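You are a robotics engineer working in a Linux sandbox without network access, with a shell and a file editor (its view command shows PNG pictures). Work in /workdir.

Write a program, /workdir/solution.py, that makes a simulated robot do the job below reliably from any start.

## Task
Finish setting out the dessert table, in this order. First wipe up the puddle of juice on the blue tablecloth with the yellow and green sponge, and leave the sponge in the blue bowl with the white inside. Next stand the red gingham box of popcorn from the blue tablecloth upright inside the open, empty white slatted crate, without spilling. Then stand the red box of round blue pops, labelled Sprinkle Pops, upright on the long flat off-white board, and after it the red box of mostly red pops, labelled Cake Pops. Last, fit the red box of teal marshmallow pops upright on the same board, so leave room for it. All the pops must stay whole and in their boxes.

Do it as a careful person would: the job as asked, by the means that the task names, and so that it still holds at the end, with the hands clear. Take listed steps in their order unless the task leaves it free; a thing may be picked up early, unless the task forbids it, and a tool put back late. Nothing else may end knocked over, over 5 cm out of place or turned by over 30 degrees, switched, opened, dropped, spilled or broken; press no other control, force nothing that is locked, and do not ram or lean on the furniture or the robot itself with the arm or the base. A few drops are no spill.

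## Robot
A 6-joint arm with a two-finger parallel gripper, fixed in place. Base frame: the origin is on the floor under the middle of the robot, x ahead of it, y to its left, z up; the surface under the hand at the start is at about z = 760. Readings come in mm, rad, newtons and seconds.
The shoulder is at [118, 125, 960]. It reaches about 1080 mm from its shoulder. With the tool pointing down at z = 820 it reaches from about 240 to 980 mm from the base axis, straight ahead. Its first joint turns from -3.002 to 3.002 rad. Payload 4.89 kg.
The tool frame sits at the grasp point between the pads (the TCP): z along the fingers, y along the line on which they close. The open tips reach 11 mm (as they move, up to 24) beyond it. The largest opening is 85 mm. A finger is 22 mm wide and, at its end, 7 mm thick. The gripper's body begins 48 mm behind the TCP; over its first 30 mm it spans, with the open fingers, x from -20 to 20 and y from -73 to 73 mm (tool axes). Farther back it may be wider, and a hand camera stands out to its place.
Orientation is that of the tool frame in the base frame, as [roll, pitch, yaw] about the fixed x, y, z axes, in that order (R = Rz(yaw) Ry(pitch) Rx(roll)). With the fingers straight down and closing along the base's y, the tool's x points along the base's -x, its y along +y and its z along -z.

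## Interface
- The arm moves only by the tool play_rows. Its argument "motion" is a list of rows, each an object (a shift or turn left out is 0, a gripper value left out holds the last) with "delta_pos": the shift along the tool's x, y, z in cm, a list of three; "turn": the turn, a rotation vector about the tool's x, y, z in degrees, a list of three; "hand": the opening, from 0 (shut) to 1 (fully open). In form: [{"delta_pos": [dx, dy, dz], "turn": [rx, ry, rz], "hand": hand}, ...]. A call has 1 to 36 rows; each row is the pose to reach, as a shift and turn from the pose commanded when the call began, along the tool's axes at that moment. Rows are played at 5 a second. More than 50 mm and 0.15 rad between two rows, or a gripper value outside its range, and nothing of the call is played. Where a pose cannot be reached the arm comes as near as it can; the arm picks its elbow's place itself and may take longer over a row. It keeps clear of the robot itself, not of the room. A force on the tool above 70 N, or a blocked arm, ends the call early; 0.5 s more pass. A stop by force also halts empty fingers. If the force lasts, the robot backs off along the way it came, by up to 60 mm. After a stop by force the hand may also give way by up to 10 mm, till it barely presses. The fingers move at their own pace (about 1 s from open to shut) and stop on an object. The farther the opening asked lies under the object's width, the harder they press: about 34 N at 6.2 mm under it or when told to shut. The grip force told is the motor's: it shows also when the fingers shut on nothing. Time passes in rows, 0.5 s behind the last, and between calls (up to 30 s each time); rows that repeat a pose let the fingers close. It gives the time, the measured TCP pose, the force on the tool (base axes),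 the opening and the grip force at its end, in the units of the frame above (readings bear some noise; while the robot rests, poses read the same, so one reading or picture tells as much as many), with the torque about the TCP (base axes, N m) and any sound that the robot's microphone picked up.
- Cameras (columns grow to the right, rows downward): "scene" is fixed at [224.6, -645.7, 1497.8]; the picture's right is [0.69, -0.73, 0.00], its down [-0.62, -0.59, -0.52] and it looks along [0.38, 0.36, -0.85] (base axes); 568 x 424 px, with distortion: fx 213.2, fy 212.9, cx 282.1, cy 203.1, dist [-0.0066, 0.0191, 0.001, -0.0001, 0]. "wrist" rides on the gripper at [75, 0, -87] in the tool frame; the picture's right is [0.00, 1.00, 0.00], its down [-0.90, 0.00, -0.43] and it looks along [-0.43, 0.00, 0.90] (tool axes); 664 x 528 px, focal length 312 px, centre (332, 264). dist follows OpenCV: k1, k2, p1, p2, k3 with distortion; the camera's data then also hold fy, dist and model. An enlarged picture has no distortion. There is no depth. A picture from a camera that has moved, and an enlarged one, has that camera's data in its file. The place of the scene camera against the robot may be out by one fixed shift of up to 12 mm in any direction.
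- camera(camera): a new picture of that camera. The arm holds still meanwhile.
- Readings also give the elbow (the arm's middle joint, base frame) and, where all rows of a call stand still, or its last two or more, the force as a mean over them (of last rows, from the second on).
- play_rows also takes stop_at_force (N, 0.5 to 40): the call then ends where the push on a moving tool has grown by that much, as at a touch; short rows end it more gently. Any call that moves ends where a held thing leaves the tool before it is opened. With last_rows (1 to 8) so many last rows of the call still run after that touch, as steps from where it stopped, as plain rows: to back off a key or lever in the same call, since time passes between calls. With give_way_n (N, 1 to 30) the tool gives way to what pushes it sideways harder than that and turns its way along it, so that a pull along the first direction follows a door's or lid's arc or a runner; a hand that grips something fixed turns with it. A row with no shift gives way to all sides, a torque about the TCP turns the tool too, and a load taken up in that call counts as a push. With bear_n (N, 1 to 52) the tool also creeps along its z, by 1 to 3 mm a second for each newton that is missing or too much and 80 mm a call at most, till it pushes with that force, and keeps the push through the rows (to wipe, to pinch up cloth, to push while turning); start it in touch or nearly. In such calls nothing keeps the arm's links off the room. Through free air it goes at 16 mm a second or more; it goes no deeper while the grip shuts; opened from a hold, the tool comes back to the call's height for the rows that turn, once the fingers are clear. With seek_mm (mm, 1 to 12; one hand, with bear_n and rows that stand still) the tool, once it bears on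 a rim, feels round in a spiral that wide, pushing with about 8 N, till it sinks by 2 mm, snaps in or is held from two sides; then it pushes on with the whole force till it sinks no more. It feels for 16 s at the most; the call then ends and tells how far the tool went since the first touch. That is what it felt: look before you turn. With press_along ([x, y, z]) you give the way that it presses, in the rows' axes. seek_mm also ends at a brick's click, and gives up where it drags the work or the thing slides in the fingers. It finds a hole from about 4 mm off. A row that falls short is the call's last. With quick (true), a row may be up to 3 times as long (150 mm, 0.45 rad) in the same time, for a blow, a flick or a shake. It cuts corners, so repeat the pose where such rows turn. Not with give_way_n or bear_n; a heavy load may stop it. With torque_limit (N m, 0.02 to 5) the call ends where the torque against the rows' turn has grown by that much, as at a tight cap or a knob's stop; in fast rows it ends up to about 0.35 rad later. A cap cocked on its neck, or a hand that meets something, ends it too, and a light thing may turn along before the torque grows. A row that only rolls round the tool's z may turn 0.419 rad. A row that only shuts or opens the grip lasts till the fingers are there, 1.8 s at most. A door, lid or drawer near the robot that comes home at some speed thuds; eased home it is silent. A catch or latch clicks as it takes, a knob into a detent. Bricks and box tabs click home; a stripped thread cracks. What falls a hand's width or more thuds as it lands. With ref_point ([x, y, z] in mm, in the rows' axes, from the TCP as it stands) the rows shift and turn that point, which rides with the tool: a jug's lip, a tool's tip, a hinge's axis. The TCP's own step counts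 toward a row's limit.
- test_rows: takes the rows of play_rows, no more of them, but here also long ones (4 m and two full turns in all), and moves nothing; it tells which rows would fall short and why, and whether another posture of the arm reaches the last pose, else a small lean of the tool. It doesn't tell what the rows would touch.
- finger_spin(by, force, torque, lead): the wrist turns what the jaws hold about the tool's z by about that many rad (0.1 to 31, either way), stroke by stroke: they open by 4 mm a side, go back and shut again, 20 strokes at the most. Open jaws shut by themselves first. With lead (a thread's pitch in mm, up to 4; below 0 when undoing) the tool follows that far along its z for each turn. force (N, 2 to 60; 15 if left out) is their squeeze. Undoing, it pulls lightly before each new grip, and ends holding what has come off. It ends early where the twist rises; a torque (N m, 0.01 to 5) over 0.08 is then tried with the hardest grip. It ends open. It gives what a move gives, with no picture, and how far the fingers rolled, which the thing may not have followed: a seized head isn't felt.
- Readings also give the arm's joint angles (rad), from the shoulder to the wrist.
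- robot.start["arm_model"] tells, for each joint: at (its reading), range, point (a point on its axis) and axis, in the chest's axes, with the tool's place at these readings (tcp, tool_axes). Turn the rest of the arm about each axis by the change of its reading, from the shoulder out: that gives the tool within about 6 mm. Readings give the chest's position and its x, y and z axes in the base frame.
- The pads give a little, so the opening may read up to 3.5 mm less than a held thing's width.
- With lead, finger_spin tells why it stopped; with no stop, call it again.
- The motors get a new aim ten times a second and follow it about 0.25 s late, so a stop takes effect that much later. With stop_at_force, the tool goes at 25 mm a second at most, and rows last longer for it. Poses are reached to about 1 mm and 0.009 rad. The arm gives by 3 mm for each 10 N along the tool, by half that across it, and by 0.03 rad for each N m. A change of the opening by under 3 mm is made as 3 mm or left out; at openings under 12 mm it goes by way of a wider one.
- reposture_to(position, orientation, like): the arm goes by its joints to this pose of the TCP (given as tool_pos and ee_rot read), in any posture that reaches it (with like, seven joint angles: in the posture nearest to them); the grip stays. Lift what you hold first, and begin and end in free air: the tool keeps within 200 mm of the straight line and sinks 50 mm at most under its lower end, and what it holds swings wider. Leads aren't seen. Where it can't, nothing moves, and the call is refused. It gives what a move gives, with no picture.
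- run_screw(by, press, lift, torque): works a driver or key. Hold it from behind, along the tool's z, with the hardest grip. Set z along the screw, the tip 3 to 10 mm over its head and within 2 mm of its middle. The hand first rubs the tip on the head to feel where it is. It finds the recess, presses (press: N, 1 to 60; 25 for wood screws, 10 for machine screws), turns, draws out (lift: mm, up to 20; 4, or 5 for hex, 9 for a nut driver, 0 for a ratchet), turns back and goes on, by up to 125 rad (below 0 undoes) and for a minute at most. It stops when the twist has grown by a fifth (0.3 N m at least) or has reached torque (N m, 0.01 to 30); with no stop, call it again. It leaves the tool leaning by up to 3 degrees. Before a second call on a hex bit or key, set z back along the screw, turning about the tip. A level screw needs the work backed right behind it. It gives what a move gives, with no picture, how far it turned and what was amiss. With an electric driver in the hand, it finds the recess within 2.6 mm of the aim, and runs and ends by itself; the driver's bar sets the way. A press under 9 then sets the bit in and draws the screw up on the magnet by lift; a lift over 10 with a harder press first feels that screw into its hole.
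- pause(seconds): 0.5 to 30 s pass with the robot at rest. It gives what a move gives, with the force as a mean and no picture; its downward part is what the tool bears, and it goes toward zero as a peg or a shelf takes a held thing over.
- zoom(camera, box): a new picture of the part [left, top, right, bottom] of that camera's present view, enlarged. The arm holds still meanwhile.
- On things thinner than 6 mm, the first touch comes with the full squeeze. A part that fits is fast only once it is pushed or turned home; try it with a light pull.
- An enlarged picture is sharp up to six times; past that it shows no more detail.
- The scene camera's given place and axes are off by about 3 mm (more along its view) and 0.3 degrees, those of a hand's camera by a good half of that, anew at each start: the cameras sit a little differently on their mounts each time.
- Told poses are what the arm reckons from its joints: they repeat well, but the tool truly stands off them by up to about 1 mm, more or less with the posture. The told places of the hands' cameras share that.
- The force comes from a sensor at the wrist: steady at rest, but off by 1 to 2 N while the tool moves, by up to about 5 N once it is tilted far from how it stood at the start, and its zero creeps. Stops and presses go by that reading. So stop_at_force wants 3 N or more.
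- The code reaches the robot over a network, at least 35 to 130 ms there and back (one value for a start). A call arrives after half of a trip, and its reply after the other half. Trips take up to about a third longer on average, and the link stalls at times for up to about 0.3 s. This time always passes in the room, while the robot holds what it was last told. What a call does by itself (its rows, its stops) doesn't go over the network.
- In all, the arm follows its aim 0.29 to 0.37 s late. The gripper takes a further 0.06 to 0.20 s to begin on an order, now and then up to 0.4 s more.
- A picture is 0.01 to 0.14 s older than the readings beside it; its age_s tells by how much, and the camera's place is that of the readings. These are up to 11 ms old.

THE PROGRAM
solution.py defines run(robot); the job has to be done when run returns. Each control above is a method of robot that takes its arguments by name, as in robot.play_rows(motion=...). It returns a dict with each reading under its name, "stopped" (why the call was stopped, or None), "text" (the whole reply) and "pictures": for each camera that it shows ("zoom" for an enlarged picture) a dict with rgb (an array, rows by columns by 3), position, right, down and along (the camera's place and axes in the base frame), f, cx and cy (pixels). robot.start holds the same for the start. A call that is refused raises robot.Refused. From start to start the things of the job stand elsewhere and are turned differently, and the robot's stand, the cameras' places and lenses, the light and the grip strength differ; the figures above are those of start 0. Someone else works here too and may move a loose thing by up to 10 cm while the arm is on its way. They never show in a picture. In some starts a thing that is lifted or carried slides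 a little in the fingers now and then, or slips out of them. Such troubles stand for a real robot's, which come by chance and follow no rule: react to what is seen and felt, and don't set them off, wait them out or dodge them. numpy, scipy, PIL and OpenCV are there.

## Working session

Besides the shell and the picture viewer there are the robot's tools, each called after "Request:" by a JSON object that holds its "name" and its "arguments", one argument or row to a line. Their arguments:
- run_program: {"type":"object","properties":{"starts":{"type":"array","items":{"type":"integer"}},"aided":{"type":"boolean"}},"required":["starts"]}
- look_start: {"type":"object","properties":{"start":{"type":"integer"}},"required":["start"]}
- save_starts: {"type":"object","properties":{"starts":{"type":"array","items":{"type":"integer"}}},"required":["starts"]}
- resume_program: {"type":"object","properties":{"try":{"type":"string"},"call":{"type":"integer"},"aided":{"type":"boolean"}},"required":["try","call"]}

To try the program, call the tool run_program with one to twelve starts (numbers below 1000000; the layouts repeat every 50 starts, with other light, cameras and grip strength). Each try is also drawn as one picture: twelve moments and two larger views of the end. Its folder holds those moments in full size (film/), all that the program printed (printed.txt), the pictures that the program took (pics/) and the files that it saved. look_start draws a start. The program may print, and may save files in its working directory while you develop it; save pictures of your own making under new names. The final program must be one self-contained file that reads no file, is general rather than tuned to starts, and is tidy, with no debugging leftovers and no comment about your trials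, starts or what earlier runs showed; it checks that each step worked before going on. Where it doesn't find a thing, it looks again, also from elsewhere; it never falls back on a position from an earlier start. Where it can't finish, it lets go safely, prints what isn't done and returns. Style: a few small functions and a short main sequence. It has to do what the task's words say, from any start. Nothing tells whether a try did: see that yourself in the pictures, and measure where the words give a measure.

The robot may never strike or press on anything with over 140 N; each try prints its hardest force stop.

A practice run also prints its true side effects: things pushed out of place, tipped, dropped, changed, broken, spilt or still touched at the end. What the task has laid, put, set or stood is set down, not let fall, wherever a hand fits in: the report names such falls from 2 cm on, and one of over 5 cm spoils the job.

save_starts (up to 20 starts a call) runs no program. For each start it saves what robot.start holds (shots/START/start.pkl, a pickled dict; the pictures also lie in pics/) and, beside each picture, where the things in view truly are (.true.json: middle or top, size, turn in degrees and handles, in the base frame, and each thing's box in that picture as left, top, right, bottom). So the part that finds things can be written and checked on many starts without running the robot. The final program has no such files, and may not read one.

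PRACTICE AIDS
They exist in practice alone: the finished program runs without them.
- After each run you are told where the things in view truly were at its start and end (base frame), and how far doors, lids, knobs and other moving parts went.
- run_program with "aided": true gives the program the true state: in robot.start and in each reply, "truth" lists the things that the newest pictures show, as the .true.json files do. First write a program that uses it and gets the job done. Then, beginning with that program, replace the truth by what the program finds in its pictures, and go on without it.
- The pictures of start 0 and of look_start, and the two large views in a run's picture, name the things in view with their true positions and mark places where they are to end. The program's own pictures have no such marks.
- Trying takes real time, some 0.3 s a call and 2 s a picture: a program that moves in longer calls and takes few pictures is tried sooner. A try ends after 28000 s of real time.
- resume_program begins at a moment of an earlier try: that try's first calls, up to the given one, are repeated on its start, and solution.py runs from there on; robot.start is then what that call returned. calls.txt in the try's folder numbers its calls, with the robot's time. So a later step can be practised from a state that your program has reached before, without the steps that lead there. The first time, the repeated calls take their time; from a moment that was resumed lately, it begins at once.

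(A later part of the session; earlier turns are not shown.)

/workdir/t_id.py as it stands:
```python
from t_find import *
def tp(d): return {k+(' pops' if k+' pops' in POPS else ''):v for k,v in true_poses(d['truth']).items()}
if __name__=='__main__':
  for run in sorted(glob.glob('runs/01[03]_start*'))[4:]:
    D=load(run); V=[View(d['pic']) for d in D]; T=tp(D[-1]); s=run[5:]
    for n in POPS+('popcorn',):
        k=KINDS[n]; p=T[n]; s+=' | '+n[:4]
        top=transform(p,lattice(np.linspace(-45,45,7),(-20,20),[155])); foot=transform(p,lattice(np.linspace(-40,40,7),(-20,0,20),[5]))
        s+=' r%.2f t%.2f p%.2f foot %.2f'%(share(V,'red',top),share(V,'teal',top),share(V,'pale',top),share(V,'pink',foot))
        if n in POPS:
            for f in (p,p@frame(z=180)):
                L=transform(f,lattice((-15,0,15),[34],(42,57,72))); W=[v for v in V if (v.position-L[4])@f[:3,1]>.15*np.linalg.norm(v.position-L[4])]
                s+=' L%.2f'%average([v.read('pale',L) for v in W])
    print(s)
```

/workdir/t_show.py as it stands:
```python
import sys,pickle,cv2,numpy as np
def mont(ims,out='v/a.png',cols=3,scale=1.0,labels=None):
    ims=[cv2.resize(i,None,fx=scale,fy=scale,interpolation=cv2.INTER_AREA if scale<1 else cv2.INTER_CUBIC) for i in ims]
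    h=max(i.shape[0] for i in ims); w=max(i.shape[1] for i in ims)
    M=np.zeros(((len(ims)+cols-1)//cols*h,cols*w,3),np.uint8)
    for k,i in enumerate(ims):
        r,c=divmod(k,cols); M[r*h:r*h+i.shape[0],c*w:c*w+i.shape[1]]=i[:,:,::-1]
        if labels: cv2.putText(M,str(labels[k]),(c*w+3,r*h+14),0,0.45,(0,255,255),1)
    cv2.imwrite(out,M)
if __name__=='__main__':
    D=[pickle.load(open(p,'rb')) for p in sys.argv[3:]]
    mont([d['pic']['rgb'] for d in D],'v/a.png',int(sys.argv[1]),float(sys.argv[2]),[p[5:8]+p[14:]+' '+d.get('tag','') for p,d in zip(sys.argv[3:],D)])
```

View /workdir/v/a.png

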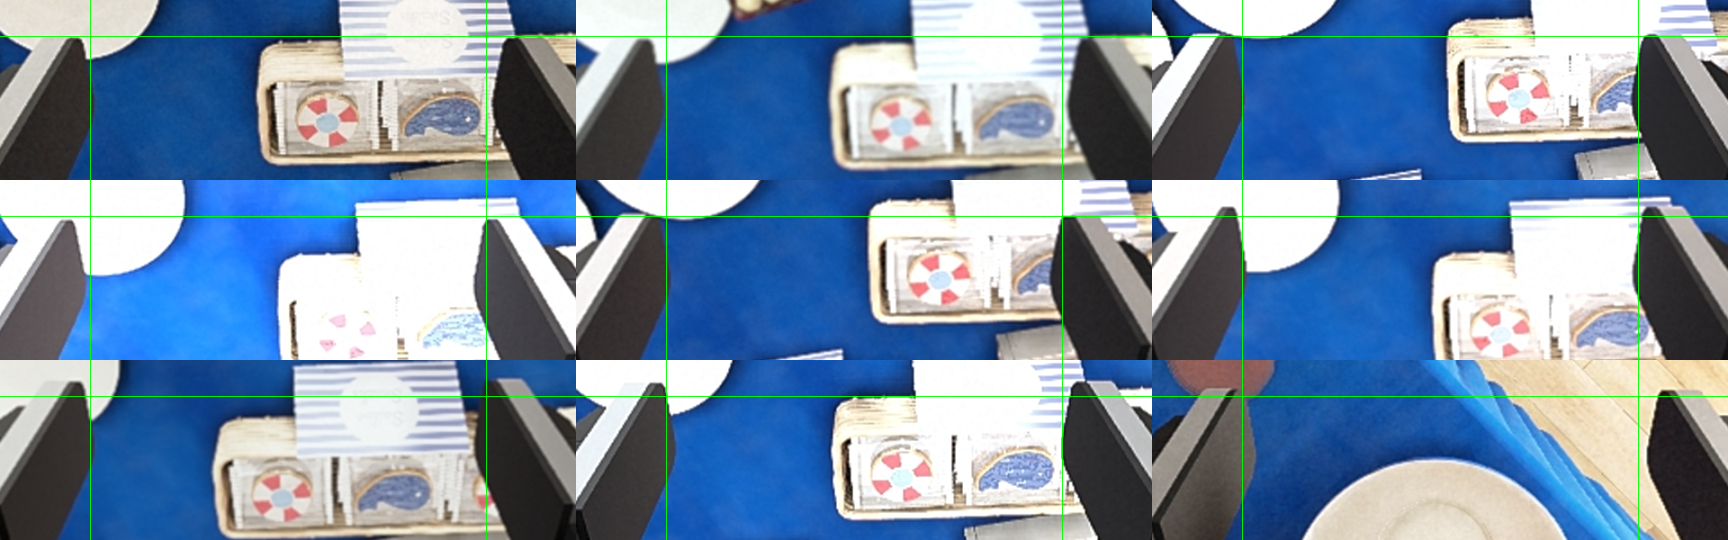

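```bash
cd /workdir; cat build.sh; wc -l src/*; cat src/a_head.py src/b_see.py
```

```text
cat /workdir/src/[a-z]_*.py > /workdir/main.py
  120 src/a_head.py
  271 src/b_see.py
  299 src/c_plan.py
  265 src/d_act.py
  955 total
"""Set out the dessert table: wipe up the juice, then put away the popcorn and the pops.

Everything is found with the wrist camera, by fitting the things' known shapes to its
pictures. Lengths are in mm and angles in degrees. A pose is a 4 x 4 matrix in the base
frame; a thing's origin is the middle of its underside, with x along its length.
"""
import itertools
from collections import namedtuple

import cv2
import numpy as np
from scipy import ndimage
from scipy.spatial.transform import Rotation

TABLE = 760.0
BASE = np.array([60.0, 0.0, 960.0])
OPEN = 85.0

# shade: the colour mask in which a thing's edges show; least: the match that it takes to
# count as found; floor: the height at which it carries another thing; heads: the middles of
# its pops, with the label facing +y.
Kind = namedtuple('Kind', 'size shade least floor heads', defaults=(0, ()))
KINDS = {
    'bowl': Kind((248, 248, 100), 'solid', 0.36, floor=8),
    'crate': Kind((395, 154, 133), 'bright', 0.45, floor=6),
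    'board': Kind((370, 116, 9), 'solid', 0.26, floor=9),
    'sponge': Kind((90, 60, 32), 'green', 0.3),
    'marshmallow pops': Kind((110, 68, 112), 'red', 0.22, heads=(
        (-67, 20, 155), (-32, 19, 145), (-2, 20, 157), (32, 20, 156), (67, 19, 145),
        (-52, -23, 158), (-19, -24, 163), (17, -22, 158), (50, -21, 151))),
    'cake pops': Kind((110, 68, 112), 'red', 0.2, heads=(
        (6, 20, 133), (69, 20, 149), (-42, -22, 152), (6, -21, 151), (54, -21, 151))),
    'sprinkle pops': Kind((105, 68, 112), 'red', 0.2, heads=(
        (-34, 23, 153), (11, 21, 142), (-19, -29, 172), (23, -28, 173), (66, -28, 178))),
    'popcorn': Kind((106, 61, 163), 'popcorn', 0.13),
}
POPS = ('sprinkle pops', 'cake pops', 'marshmallow pops')
BOXES = ('popcorn',) + POPS
HOMES = {'sponge': 'bowl', 'popcorn': 'crate', **dict.fromkeys(POPS, 'board')}
HEAD_RADIUS = 18
STRIPE = (39, 75)
CRATE_WALL = 10
CLUTTER_HEIGHT = 80

CELL = 4.0
GRID = np.stack(np.meshgrid(np.arange(-300, 1300, CELL), np.arange(-1200, 1200, CELL), [TABLE],
                            indexing='ij'), -1)[:, :, 0]
RANGE = np.linalg.norm((GRID - BASE)[..., :2], axis=-1)


class Trouble(Exception):
    """A step did not go as planned."""


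# ---------------------------------------------------------------- geometry

def frame(position=(0, 0, 0), **turns):
    """A pose at `position`, turned about the named fixed axes in the order given."""
    pose = np.eye(4)
    for axis, angle in turns.items():
        pose[:3, :3] = Rotation.from_euler(axis, angle, degrees=True).as_matrix() @ pose[:3, :3]
    pose[:3, 3] = position
    return pose


def tool(position, heading, lean=0.0):
    """A tool pose with the fingers down, leaning towards `heading`; the camera trails."""
    return frame(position, y=180 - lean, z=heading)


def polar(radius, azimuth, z):
    angle = np.radians(azimuth)
    return np.array([BASE[0] + radius * np.cos(angle), BASE[1] + radius * np.sin(angle), z])


def bearing(vector):
    return np.degrees(np.arctan2(vector[1], vector[0]))


def lifted(pose, rise):
    return frame((0, 0, rise)) @ pose


def backed(pose, distance):
    return pose @ frame((0, 0, -distance))


def transform(poses, points):
    """Points of shape (m, 3) as placed by one pose or by a stack of them."""
    return np.asarray(points) @ np.swapaxes(poses[..., :3, :3], -1, -2) + poses[..., None, :3, 3]


def turn_between(a, b):
    return Rotation.from_matrix(a[:3, :3].T @ b[:3, :3]).as_rotvec(degrees=True)


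def gap(a, b):
    """How far two poses lie apart, a degree counting as 6 mm."""
    return max(np.linalg.norm(a[:3, 3] - b[:3, 3]), 6 * np.linalg.norm(turn_between(a, b)))


def blend(a, b, share):
    pose = frame(a[:3, 3] + share * (b[:3, 3] - a[:3, 3]))
    turn = Rotation.from_rotvec(share * turn_between(a, b), degrees=True)
    pose[:3, :3] = a[:3, :3] @ turn.as_matrix()
    return pose


def lattice(*axes):
    return np.array(list(itertools.product(*axes)), float)


def offsets(shifts, angles, axis):
    """A stack of poses: every shift with every turn about one axis."""
    turns = np.array([frame(**{axis: angle}) for angle in angles])
    poses = np.tile(turns, (len(shifts), 1, 1))
    poses[:, :3, 3] = np.repeat(shifts, len(turns), axis=0)
    return poses


# ---------------------------------------------------------------- seeing

# The right half of the open hand in the wrist picture, in focal lengths from its centre.
HAND_OUTLINE = np.array([(0, 188), (85, 188), (125, 215), (140, 175), (98, 105), (100, 38),
                         (135, 38), (185, 100), (215, 120), (400, 120), (900, 900), (0, 900)]) / 312


class View:
    """A wrist picture as colour masks that can be read at points in space."""

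    def __init__(self, picture):
        self.position = np.array(picture['position'], float)
        self.axes = np.array([picture[axis] for axis in ('right', 'down', 'along')], float)
        self.focal, self.centre = picture['f'], np.array([picture['cx'], picture['cy']])
        r, g, b = cv2.split(cv2.GaussianBlur(np.float32(picture['rgb']), (0, 0), 0.7) + 4)
        least, most = np.minimum(np.minimum(r, g), b), np.maximum(np.maximum(r, g), b)
        masks = {
            'solid': (r > 0.45 * b) | (g > 0.78 * b) | (g < 1.35 * r),
            'red': (r > 1.7 * g) & (r > 1.4 * b),
            'green': (g > 1.15 * r) & (g > 1.15 * b),
            'teal': (g > 1.25 * r) & (g > 0.8 * b) & (b > 0.9 * g),
            'pale': (least > 0.6 * most) & (most > 70),
            'pink': (r > 1.1 * g) & (r < 1.9 * g) & (b > 0.85 * g) & (b < 1.4 * g),
            'gingham': cv2.morphologyEx(np.uint8((r > 1.15 * g) & (b > 0.9 * g) & (r > b)),
                                        cv2.MORPH_CLOSE, np.ones((11, 11))),
            'bright': 6 * np.log(least + 10),
        }
        masks['popcorn'] = (masks['solid'] + masks['gingham']) / 2
        hand = np.zeros(r.shape, np.uint8)
        for side in (-1, 1):
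            outline = HAND_OUTLINE * (side, 1) * self.focal + self.centre
            cv2.fillPoly(hand, [np.int32(outline)], 1)
        self.masks = {name: cv2.GaussianBlur(np.float32(mask), (0, 0), 0.6)
                      for name, mask in masks.items()}
        for mask in self.masks.values():
            mask[hand > 0] = np.nan
        self.masks['redness'] = cv2.GaussianBlur(np.clip(2.5 * (r - g) / (r + g), 0, 1), (0, 0), 2)

    def read(self, shade, points):
        """The mask's values at the points; NaN out of the picture or behind the hand."""
        local = (points - self.position) @ self.axes.T
        pixels = local[..., :2] / np.maximum(local[..., 2:], 1e-3) * self.focal + self.centre
        pixels = np.float32(np.clip(pixels, -9, 9999)).reshape(-1, points.shape[-2], 2)
        values = cv2.remap(self.masks[shade], pixels, None, cv2.INTER_LINEAR, borderValue=np.nan)
        return values.reshape(points.shape[:-1])


def average(values, axis=None, prior=1e-6):
    """The mean of the values that are known, drawn towards 0 where they are few."""
    return np.nansum(values, axis) / (np.isfinite(values).sum(axis) + prior)


def share(views, shade, points):
    return average([view.read(shade, points) for view in views])


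def facing(views, point, direction, least):
    """The views that look at a point from about this direction."""
    sights = [view.position - point for view in views]
    return [view for view, sight in zip(views, sights)
            if sight @ direction > least * np.linalg.norm(sight)]


def layer(views, shade, height):
    """What each view shows on the level plane at this height over the table."""
    return np.array([view.read(shade, GRID + (0, 0, height)) for view in views])


def tablecloth(views):
    """Maps of where the cloth is bare, and of the whole table."""
    bare = np.fmin.reduce(layer(views, 'solid', 0)) < 0.5
    patches, _ = ndimage.label(ndimage.binary_opening(bare, iterations=2))
    largest = patches == np.argmax(np.bincount(patches[patches > 0], minlength=1))
    table = np.zeros(bare.shape, np.uint8)
    cv2.fillConvexPoly(table, cv2.convexHull(cv2.findNonZero(np.uint8(largest))), 1)
    return bare, table > 0


def level(x0, x1, y0, y1, z):
    return np.array([(x0, y0, z), (x1, y0, z), (x1, y1, z), (x0, y1, z)], float)


def sides(length, width, low, high):
    ring = level(-length / 2, length / 2, -width / 2, width / 2, 0)
    return [np.array([a, b, b, a]) + np.outer((low, low, high, high), (0, 0, 1))
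            for a, b in zip(ring, np.roll(ring, -1, axis=0))]


def faces(name):
    """The polygons that show in a thing's shade, anticlockwise as seen from outside."""
    length, width, height = KINDS[name].size
    x, y = length / 2, width / 2
    if name in POPS:
        return sides(length, width, 0, STRIPE[0]) + sides(length, width, STRIPE[1], height)
    if name == 'bowl':
        angles = np.linspace(0, 2 * np.pi, 40, endpoint=False)
        return [np.c_[x * np.cos(angles), y * np.sin(angles), np.full(40, height)]]
    if name == 'crate':
        return [level(-x, x, -y, CRATE_WALL - y, height), level(-x, x, y - CRATE_WALL, y, height),
                level(-x, CRATE_WALL - x, -y, y, height), level(x - CRATE_WALL, x, -y, y, height)]
    top = [level(-x, x, -y, y, height)]
    return top if name == 'sponge' else top + sides(length, width, 0, height)


def edge_points(name):
    """Points on the faces' edges, each with the way inwards, the room there and the normal."""
    found = []
    for face in faces(name):
        normal = np.cross(face[1] - face[0], face[2] - face[1])
        normal /= np.linalg.norm(normal)
        for a, b in zip(face, np.roll(face, -1, axis=0)):
            length = np.linalg.norm(b - a)
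            inwards = np.cross(normal, b - a) / length
            room = ((face - a) @ inwards).max() / 2
            count = round(length / max(12, KINDS[name].size[0] / 20))
            found += [(a + (b - a) * (k + 0.5) / count, inwards, [room], normal)
                      for k in range(count if length > CRATE_WALL else 0)]
    return [np.array(column) for column in zip(*found)]


EDGES = {name: edge_points(name) for name in KINDS}


def match(name, poses, views, blur):
    """For each pose, how well the shade steps across the thing's visible edges."""
    points, inwards, room, normals = EDGES[name]
    depth = blur * (np.arange(len(points))[:, None] % 3 + 1) / 3
    inner = transform(poses, points + inwards * np.minimum(depth, room))
    outer = transform(poses, points - inwards * depth)
    steps = []
    for view in views:
        sight = view.position - inner
        towards = (sight * (normals @ np.swapaxes(poses[:, :3, :3], 1, 2))).sum(-1)
        step = view.read(KINDS[name].shade, inner) - view.read(KINDS[name].shade, outer)
        step[towards < 0.15 * np.linalg.norm(sight, axis=-1)] = np.nan
        steps.append(np.clip(step, -1, 1))
    return average(np.hstack(steps), axis=1, prior=12)


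def fit(name, pose, views, blurs=(12, 12, 6, 6, 3, 3, 2)):
    """Slide and turn a standing thing until it matches the views; its pose and match."""
    notches = np.array([0, -1, 1, -2, 2])
    for blur in blurs:
        step = notches * blur / 3
        turns = [0] if name == 'bowl' else np.degrees(step / (KINDS[name].size[0] / 2))
        poses = pose @ offsets(lattice(step, step, [0]), turns, 'z')
        pose = poses[np.argmax(match(name, poses, views, blur))]
    return pose, match(name, pose[None], views, 6)[0]


def hints(name, views):
    """A map of the table in which the thing stands out, and whether it does so as a ring."""
    height = KINDS[name].size[2]
    if name in POPS:
        low, stripe, high = (layer(views, 'red', z) for z in (20, 57, 93))
        return average(np.minimum(low, high) - stripe, axis=0).clip(0), True
    if name == 'popcorn':
        prism = np.vstack([layer(views, 'solid', z) for z in (0, 50, 100, height)])
        return tablecloth(views)[1] & (np.fmin.reduce(prism) > 0.5), False
    plane = layer(views, KINDS[name].shade, height)
    least = np.fmin.reduce(plane)
    return np.where(np.isfinite(least), least, np.nanmedian(least)), name == 'crate'


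def candidates(name, views, count=7):
    """The poses at which the thing's outline best fits its map, within the arm's reach."""
    plane, ring = hints(name, views)
    length, width, _ = KINDS[name].size
    span = np.arange(-(length // 1.6 // CELL), length // 1.6 // CELL + 1) * CELL
    best, best_yaw = np.full(plane.shape, -np.inf), np.zeros(plane.shape)
    for yaw in [0] if name == 'bowl' else np.arange(0, 180, 900 / length):
        x, y, _ = (lattice(span, span, [0]) @ frame(z=yaw)[:3, :3]).T
        outside = np.maximum(abs(x) - length / 2, abs(y) - width / 2)
        if name == 'bowl':
            outside = np.hypot(x, y) - length / 2
        plus = abs(outside + 5) < 6 if ring else abs(outside + 10) < 10
        minus = ~plus & (abs(outside + 5) < 18 if ring else abs(outside - 8) < 8)
        kernel = (plus / plus.sum() - minus / minus.sum()).reshape(len(span), -1)
        response = cv2.filter2D(np.float32(plane), -1, np.float32(kernel))
        best_yaw[response > best] = yaw
        best = np.maximum(best, response)
    best[RANGE > 1150] = -np.inf
    peaks = np.argwhere((best == ndimage.maximum_filter(best, 9)) & np.isfinite(best))
    peaks = sorted(map(tuple, peaks), key=lambda cell: -best[cell])[:count]
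    return [frame(GRID[cell], z=best_yaw[cell]) for cell in peaks]


def core(name, pose):
    """Points well inside a thing: as long as it stands there, they hide the cloth."""
    length, width, height = KINDS[name].size
    if name == 'bowl':
        return transform(pose, lattice((-75, 0, 75), (-75, 0, 75), [height]))
    heights = (12, 25, height - 25, height - 12) if name in BOXES else [height]
    along, across = np.linspace(-1, 1, 5), np.linspace(-1, 1, 3)
    return transform(pose, lattice(along * (length / 2 - 9), across * (width / 2 - 9), heights))


def likeness(name, pose, views):
    """From 0 to 1: how far a thing of the right shape also has the right colours."""
    if name not in BOXES:
        return share(views, 'green' if name == 'sponge' else 'pale', core(name, pose))
    top = transform(pose, lattice(np.linspace(-45, 45, 7), (-20, 20), [155]))
    red, teal = share(views, 'red', top) / 0.25, share(views, 'teal', top) / 0.4
    if name in POPS:
        return np.clip((1 - red - teal, red, teal)[POPS.index(name)], 0, 1)
    return np.clip(min(gingham_rim(pose, views) / 0.5, 1.5 - red - teal), 0, 1)


def gingham_rim(pose, views):
    """The share of gingham seen where the upper walls of the popcorn box should be."""
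    length, width, height = KINDS['popcorn'].size
    rim = np.vstack([lattice(np.linspace(-40, 40, 7), (-width / 2, width / 2), [height - 12]),
                     lattice((-length / 2, length / 2), np.linspace(-20, 20, 5), [height - 12])])
    return share(views, 'gingham', transform(pose, rim))


def label_forward(pose, views):
    """The pose of a pop box, turned half round if need be so that its label faces +y."""
    def label_seen(pose):
        label = transform(pose, lattice((-15, 0, 15), [34], (42, 57, 72)))
        return average([view.read('pale', label) - 0.4
                        for view in facing(views, label[4], pose[:3, 1], 0.15)])
    return max((pose, pose @ frame(z=180)), key=label_seen)


def juice(views, where):
    """The cells of the largest patch of juice among the table cells given."""
    pink = average(layer(views, 'pink', 0), axis=0) > 0.5
    patches, count = ndimage.label(ndimage.binary_opening(pink & where))
    if not count:
        return np.zeros_like(where)
    return patches == np.argmax(np.bincount(patches[patches > 0]))


class Hold:
    """A thing in the hand; a box's near end is watched to tell how it slides."""

    def __init__(self, name, grip, origin, view):
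        self.name, self.grip, self.origin, self.planned = name, grip, origin, grip
        length, width, height = KINDS[name].size
        end = -np.sign(grip[0, 2]) * length / 2
        self.face = np.random.default_rng(0).uniform(
            (end, -width / 2 - 10, -14), (end, width / 2 + 10, height + 8), (1200, 3))
        near = (abs(self.face[:, 1]) < width / 2 + 4) & (self.face[:, 2] > -8)
        self.pattern = near * np.nan_to_num(view.read('redness', transform(origin, self.face)))
        self.pattern -= self.pattern.mean()

    def likeness(self, view, poses):
        seen = np.nan_to_num(view.read('redness', transform(poses, self.face)))
        seen -= seen.mean(axis=1, keepdims=True)
        return seen @ self.pattern / (np.linalg.norm(self.pattern) * np.linalg.norm(seen, axis=1)
                                      + 1e-6)

    def follow(self, view, hand):
        """Bring the grip up to date from a picture; how far the box slid since the last."""
        if self.name not in BOXES:
            return 0
        box = np.linalg.inv(self.grip)
        best = np.eye(4)
        for step, count in ((4, 3), (2, 2), (1, 2), (1, 2), (0.5, 2), (0.5, 2)):
            shifts = np.arange(-count, count + 1) * step
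            turns = np.arange(-30, 31, 2) if step == 4 else shifts * 0.7
            slides = offsets(lattice(shifts, [0], shifts), turns, 'y') @ best
            cost = 0.002 * np.linalg.norm(slides[:, :3, 3], axis=1) + 0.03 * abs(slides[:, 0, 2])
            best = slides[np.argmax(self.likeness(view, hand @ slides @ box) - cost)]
        if self.likeness(view, (hand @ best @ box)[None])[0] < 0.8:
            return 0
        self.grip = np.linalg.inv(best @ box)
        return gap(best, np.eye(4))
```

```bash
cd /workdir; cat src/c_plan.py; cat t_world.py
```

```text
# ---------------------------------------------------------------- room to move

def balls(low, high, radius):
    """Rows of x, y, z and radius that roughly fill a block."""
    axes = [np.linspace(a + radius, b - radius,
                        int(np.ceil((b - a - 2 * radius) / max(1.3 * radius, 12))) + 1)
            if b - a > 2 * radius else [(a + b) / 2] for a, b in zip(low, high)]
    return lattice(*axes, [radius])


FINGER = np.vstack([balls((-11, 42, -26), (11, 52, 15), 5), balls((-18, 40, -48), (18, 68, -24), 12)])
HAND = np.vstack([
    FINGER, FINGER * (1, -1, 1, 1),
    balls((-20, -73, -90), (20, 73, -48), 12),       # knuckles
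    balls((-30, -38, -110), (37, 38, -84), 12),      # body
    balls((-38, -38, -170), (38, 38, -80), 38),
    balls((-57, -15, -115), (-35, 15, -77), 8),      # plug
    balls((35, -8, -125), (70, 8, -100), 8),         # bracket
    balls((62, -15, -116), (98, 15, -80), 15)])      # camera
LINK_RADII = (65, 55, 45, 45, 45, 45, 45, 45, 50, 45, 45, 46, 45, 46, 42, 42)
MAST = np.array([-75, -169])
UP = np.array([0, 0, 1.0])


class Linkage:
    """The arm's joint angles and links for a tool pose, with the elbow up."""

    def __init__(self, start):
        model = start['arm_model']
        joints, across = np.array(model['point']), np.array(model['axis'][1])
        along = np.array(model['tool_axes'][2])
        self.upper = np.linalg.norm(np.cross(joints[3] - joints[1], across))
        self.fore = np.linalg.norm(np.cross(joints[4] - joints[3], across))
        self.side = (joints[5] - joints[0]) @ across
        self.wrist = np.linalg.norm(np.cross(joints[6] - joints[5], along))
        self.hand = (model['tcp'] - joints[5]) @ along
        self.limits = np.delete(np.array(model['range']), 2, axis=0)

    def solve(self, poses):
        """Joint angles, the slack left in the joints (as a length) and points along the links."""
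        x, z = poses[:, :3, 0], poses[:, :3, 2]
        flange = poses[:, :3, 3] - self.hand * z - BASE
        pan = (np.arctan2(flange[:, 1], flange[:, 0])
               - np.arcsin(np.minimum(1, self.side / np.hypot(flange[:, 0], flange[:, 1]))))
        out = np.c_[np.cos(pan), np.sin(pan), 0 * pan]
        across = np.cross(UP, out)
        link = np.cross(z, across)
        link /= np.linalg.norm(link, axis=1, keepdims=True)
        wrist = flange - self.wrist * link - self.side * across
        reach = np.linalg.norm(wrist, axis=1)
        bend = np.arccos(np.clip((reach ** 2 - self.upper ** 2 - self.fore ** 2)
                                 / (2 * self.upper * self.fore), -1, 1))
        tilt = (np.arctan2((wrist * out).sum(1), wrist[:, 2])
                - np.arctan2(self.fore * np.sin(bend), self.upper + self.fore * np.cos(bend)))
        pitch = tilt + bend + np.arctan2(link[:, 2], (link * out).sum(1))
        swivel = np.arccos((z * across).sum(1))
        roll = np.arctan2((np.cross(x, link) * z).sum(1), -(link * x).sum(1))
        angles = np.c_[pan, tilt, bend, pitch, swivel, roll]
        spare = np.c_[angles - self.limits[:, 0], self.limits[:, 1] - angles,
                      2.75 - bend, np.sin(swivel) - 0.25].min(axis=1)
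        slack = np.minimum(200 * spare, self.upper + self.fore - reach)
        elbow = self.upper * (np.sin(tilt)[:, None] * out + np.cos(tilt)[:, None] * UP)
        points = [*np.linspace(elbow, wrist, 9), wrist - 15 * across, wrist + 60 * across,
                  wrist + self.side * across - 15 * link, flange - 50 * link,
                  flange - 15 * z, flange + 35 * z, flange + 80 * z]
        return angles, slack, np.stack(points, axis=1) + BASE


def outside(name, pose, points):
    """How far points lie outside a thing's outline as seen from above; negative within."""
    length, width, _ = KINDS[name].size
    local = abs((points - pose[:3, 3]) @ pose[:3, :2])
    if name == 'bowl':
        return np.linalg.norm(local, axis=-1) - length / 2
    beyond = local - (length / 2, width / 2)
    return np.linalg.norm(beyond.clip(0), axis=-1) + beyond.max(axis=-1).clip(max=0)


def distance(name, pose, points):
    """How far points lie from a standing thing, pops included; bowl and crate are hollow."""
    kind = KINDS[name]
    flat = outside(name, pose, points)
    if name in ('bowl', 'crate'):
        flat = np.maximum(flat, -flat - (25 if name == 'bowl' else CRATE_WALL))
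    apart = np.hypot(flat.clip(0), (points[..., 2] - pose[2, 3] - kind.size[2]).clip(0))
    if kind.heads:
        local = (points - pose[:3, 3]) @ pose[:3, :3]
        beyond = local - local.clip(np.min(kind.heads, axis=0), np.max(kind.heads, axis=0))
        apart = np.minimum(apart, np.linalg.norm(beyond, axis=-1) - HEAD_RADIUS)
    return apart


def cargo(name, grip):
    """Balls that stand for a held thing, in the tool's frame."""
    length, width, height = KINDS[name].size
    filled = np.vstack([balls((-length / 2, -width / 2, 0), (length / 2, width / 2, height), 14),
                        *[(*head, HEAD_RADIUS) for head in KINDS[name].heads]])
    return np.c_[transform(np.linalg.inv(grip), filled[:, :3]), filled[:, 3]]


def risk(clearance):
    return np.exp(-max(clearance, -60) / 12)


class World:
    """What is known of the table, and the room that it leaves the arm."""

    def __init__(self, start):
        self.linkage = Linkage(start)
        self.things, self.done, self.views = {}, set(), []
        self.puddle = np.zeros(RANGE.shape, bool)
        self.to_clutter = np.full(RANGE.shape, 1000.0)

    def resting(self, name, pose):
        """The pose at the height of whatever carries the thing there."""
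        home = HOMES.get(name)
        inside = home in self.things and outside(home, self.things[home], pose[:3, 3]) < -15
        return lifted(pose, TABLE + (KINDS[home].floor if inside else 0) - pose[2, 3])

    def find(self, name):
        """The pose of the best likeness of a thing in the views, or None."""
        best, best_score = None, KINDS[name].least
        others = [pose[:3, 3] for other, pose in self.things.items() if other in BOXES]
        for guess in candidates(name, self.views):
            if name in BOXES and any(np.linalg.norm(guess[:3, 3] - at) < 45 for at in others):
                continue
            pose, score = fit(name, self.resting(name, guess), self.views)
            score *= likeness(name, pose, self.views)
            if score > best_score:
                best, best_score = pose, score
        return label_forward(best, self.views) if best is not None and name in POPS else best

    def update(self, views):
        """Find all that isn't put away yet; whatever else covers the cloth is clutter."""
        self.views = views
        self.done -= set(self.moved(views))
        kept = self.done | {HOMES[name] for name in self.done if name in HOMES}
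        self.things = {name: pose for name, pose in self.things.items() if name in kept}
        for name in KINDS:
            if name not in self.things and (pose := self.find(name)) is not None:
                self.things[name] = pose
        bare, table = tablecloth(views)
        covered = table & ~bare
        for name, pose in self.things.items():
            covered &= outside(name, pose, GRID) > (4 if name in ('board', 'crate') else 10)
        self.puddle = juice(views, covered & self.isolated(covered))
        covered &= ~ndimage.binary_dilation(self.puddle, iterations=3)
        clutter = ndimage.binary_opening(covered, np.ones((5, 5)))
        self.to_clutter = ndimage.distance_transform_edt(~clutter) * CELL

    @staticmethod
    def isolated(covered):
        """The cells of patches that are of a puddle's size and within easy reach."""
        patches, _ = ndimage.label(ndimage.binary_opening(covered, np.ones((5, 5))))
        area = np.bincount(patches.ravel())[patches] * CELL ** 2
        return (area > 2000) & (area < 22000) & (RANGE < 850)

    def moved(self, views):
        """The things through which the cloth now shows."""
        gone = []
        for name, pose in self.things.items():
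            points = core(name, pose)
            seen = [1 - view.read('solid', points) for view in facing(views, points[-1], UP, 0.6)]
            if not (name == 'sponge' and name in self.done) and average(seen, prior=4) > 0.17:
                gone.append(name)
        return gone

    def missing(self):
        names = [name for name in KINDS if name not in self.things]
        return names + (['juice'] if 'juice' not in self.done and not self.puddle.any() else [])

    def clearance(self, way, skip=None, grip=None):
        """The least gap along a way; `skip` is the thing reached for, or held by `grip`."""
        poses = [way[0]]
        for a, b in zip(way, way[1:]):
            count = int(gap(a, b) / 25) + 1
            poses += [blend(a, b, (k + 1) / count) for k in range(count)]
        poses = np.array(poses)
        angles, slack, links = self.linkage.solve(poses)
        if abs(np.diff(angles[:, 5])).max(initial=0) > 1:
            return -100
        carried = HAND if grip is None else np.vstack([HAND, cargo(skip, grip)])
        points = np.concatenate([links, transform(poses, carried[:, :3])], axis=1)
        radii = np.broadcast_to(np.r_[LINK_RADII, carried[:, 3]], points.shape[:2])
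        over = points[..., 2] - radii - TABLE
        mast = np.linalg.norm(points[..., :2] - MAST, axis=-1) - np.where(points[..., 2] > 1310, 45, 10)
        gaps = [slack.min() + 15, (mast - radii).min(), over[:, :len(LINK_RADII)].min(),
                over[:, len(LINK_RADII) + 2 * len(FINGER):len(LINK_RADII) + len(HAND)].min() + 10]
        points, radii = points[over < 260], radii[over < 260]
        if len(points):
            cells = np.clip(np.rint((points - GRID[0, 0])[:, :2] / CELL), 0, np.array(RANGE.shape) - 1)
            above = (points[:, 2] - TABLE - CLUTTER_HEIGHT).clip(0)
            gaps.append((np.hypot(self.to_clutter[tuple(cells.astype(int).T)], above) - radii).min())
            gaps += [(distance(name, pose, points) - radii).min()
                     for name, pose in self.things.items() if name not in (skip, 'board')]
        return min(gaps)

    def swing(self, a, b):
        """A way from one pose to another that goes round the base."""
        ends = []
        for pose, angles in zip((a, b), self.linkage.solve(np.array([a, b]))[0]):
            offset, heading = pose[:3, 3] - BASE, bearing(pose[:3, 1]) - 90
            heading += 360 * round((np.degrees(angles[0] - angles[5]) - heading) / 360)
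            lean = np.degrees(np.arctan2(-pose[2, 0], -pose[2, 2]))
            ends.append(np.array([np.hypot(*offset[:2]), bearing(offset), pose[2, 3], heading, lean]))
        count = int((abs(ends[1] - ends[0]) * (1, 12, 1, 4, 4)).max() / 30) + 2
        return [a] + [tool(polar(*at[:3]), *at[3:]) for at in np.linspace(*ends, count)[1:-1]] + [b]

    def route(self, a, b, skip=None, grip=None):
        """Up, across and down: high with an empty hand, low with a load. Its cost and poses."""
        top = max(a[2, 3], b[2, 3])
        heights = ([1140, 1080, 1020, 960, 0] if grip is None else
                   [top + rise for rise in (30, 65, 105, 150, 180, 215)])
        best = (np.inf, None)
        for rank, z in enumerate(heights):
            if best[0] > 0.02 * rank:
                way = [a, *self.swing(*(lifted(end, max(0, z - end[2, 3])) for end in (a, b))), b]
                clearance = self.clearance(way, skip, grip)
                if clearance > 0:
                    best = min(best, (risk(clearance - 10) + 0.02 * rank, way), key=lambda r: r[0])
        return best


def grips(name):
    """Tool poses in a thing's own frame, each with a cost. Boxes are pinched near the rim,
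    which is as deep as the pads reach, and from an end, under the pops."""
    length, _, height = KINDS[name].size
    if name == 'sponge':
        options = [(abs(lean) / 200, (0, 0, 30), lean) for lean in (0, -20, 20)]
    elif name == 'popcorn':
        options = [(0, (0, 0, height - 19), 15), (0.02, (-5, 0, height - 16), 25)]
        options += [(0.1, (22 - length / 2, 0, height - 16), lean) for lean in (25, 35, 45)]
    else:
        options = [(0, (21 - length / 2, 0, height - 15), lean) for lean in range(45, 85, 5)]
    heads = np.reshape(KINDS[name].heads, (-1, 3))
    for (cost, point, lean), end in itertools.product(options, (0, 180)):
        grip = frame(z=end) @ tool(point, 0, lean)
        hand = transform(np.array([backed(grip, d) for d in (0, 15, 30, 60)]), HAND[:, :3])
        apart = np.linalg.norm(hand[..., None, :] - heads, axis=-1) - HAND[:, 3:] - HEAD_RADIUS
        if apart.min(initial=60) > 3:
            yield cost + risk(2 * apart.min(initial=60)), grip


def spots(world, name):
    """The poses in which a thing may be left. Pop boxes stand across the board, side by side,
    and its middle is kept for the last of them."""
    home = world.things[HOMES[name]]
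    if name == 'sponge':
        places = lattice([0], range(0, 360, 30))
    elif name == 'popcorn':
        places = lattice((0, -90, 90), (90, -90, 0, 180))
    else:
        places = lattice([0] if name == POPS[-1] else (-118, 118), (90, -90))
    return [home @ frame((x, 0, KINDS[HOMES[name]].floor), z=yaw) for x, yaw in places]


def plan(world, name):
    """The grip and the spot for a thing that leave the most room from start to end."""
    options = []
    for cost, grip in grips(name):
        take = world.things[name] @ grip
        coming = world.clearance([backed(take, 120), take], name)
        for spot in spots(world, name) if coming > 0 else ():
            leave = spot @ grip
            going = min(world.clearance([lifted(leave, 25), leave], name, grip),
                        world.clearance([leave, backed(leave, 90)], name))
            if going > 0:
                options.append((cost + risk(coming) + risk(going), take, leave, grip, spot))
    best = (np.inf, None, None)
    for cost, take, leave, grip, spot in sorted(options, key=lambda option: option[0])[:14]:
        if cost < best[0]:
            cost += world.route(take, leave, name, grip)[0]
            best = min(best, (cost, grip, spot), key=lambda option: option[0])
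    if best[1] is None:
        raise Trouble(f'there is no room to move the {name}')
    return best[1:]


def plan_wipe(world, grip):
    """To-and-fro strokes over the puddle, turned the way that leaves the most room."""
    cells = GRID[world.puddle]
    best = (np.inf, None)
    for yaw in range(0, 360, 15):
        middle = frame(cells.mean(axis=0), z=yaw)
        local = transform(np.linalg.inv(middle), cells)
        low, high = local.min(axis=0), local.max(axis=0)
        inset = min(32, (high - low)[0] / 2)
        lanes = np.linspace(low[0] + inset, high[0] - inset, 2 + int((high - low)[0] / 130))
        way = [middle @ frame((x, y, 0)) @ grip
               for x in lanes for y in (low[1] - 8, high[1] + 8, low[1] - 8)]
        clearance = world.clearance([lifted(way[0], 60), *way, lifted(way[-1], 60)], 'sponge', grip)
        roll = world.linkage.solve(way[0][None])[0][0, 5]
        if clearance > 0:
            best = min(best, (risk(clearance) + 0.02 * abs(roll), way), key=lambda r: r[0])
    if best[1] is None:
        raise Trouble('there is no room to wipe')
    return best[1]


from t_id import *
np.set_printoptions(precision=1,suppress=True,linewidth=200)
from t_show import mont
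ims=[]
for run in sorted(glob.glob(sys.argv[1])):
    D=load(run); T=tp(D[-1]); w=World(pickle.load(open('shots/0/start.pkl','rb'))); t0=time.time(); w.update([View(d['pic']) for d in D])
    print(run[5:],'%.0fs'%(time.time()-t0),w.missing(),w.puddle.sum()*16,max(np.linalg.norm((w.things[n]-T[n])[:2,3]) for n in w.things if n in T).round(1),[round(np.trace(w.things[n].T@T[n])*0+w.things[n][:3,1]@T[n][:3,1]) for n in POPS],w.moved(w.views))
    ims.append(np.uint8(np.dstack([w.puddle,w.to_clutter==0,np.any([outside(n,p,GRID)<0 for n,p in w.things.items()],0)])*255)[::-1,::-1])
    s=''
    for n in HOMES:
        t0=time.time()
        try: grip,spot=plan(w,n)
        except Trouble as e: s+=' FAIL '+n; continue
        take=w.things[n]@grip; leave=spot@grip; c,way=w.route(take,leave,n,grip); loc=np.linalg.inv(w.things[HOMES[n]])@spot
        s+=' | %s lean %.0f x%.0f at %.0f/%.0f c %.0f %.0f %.0f rise %.0f %.1fs'%(n[:4],np.degrees(np.arctan2(-grip[2,0],-grip[2,2])),grip[0,3],loc[0,3],bearing(loc[:3,0]),w.clearance([backed(take,120),take],n),w.clearance(way,n,grip),w.clearance([leave,backed(leave,90)],n),way[1][2,3]-take[2,3],time.time()-t0)
        w.things.pop(n)
        if n=='sponge': s+=' wipe %.0f'%w.clearance(plan_wipe(w,grip),n,grip)
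        w.things[n]=spot
    print(s)
mont(ims,cols=4,scale=.75)
```

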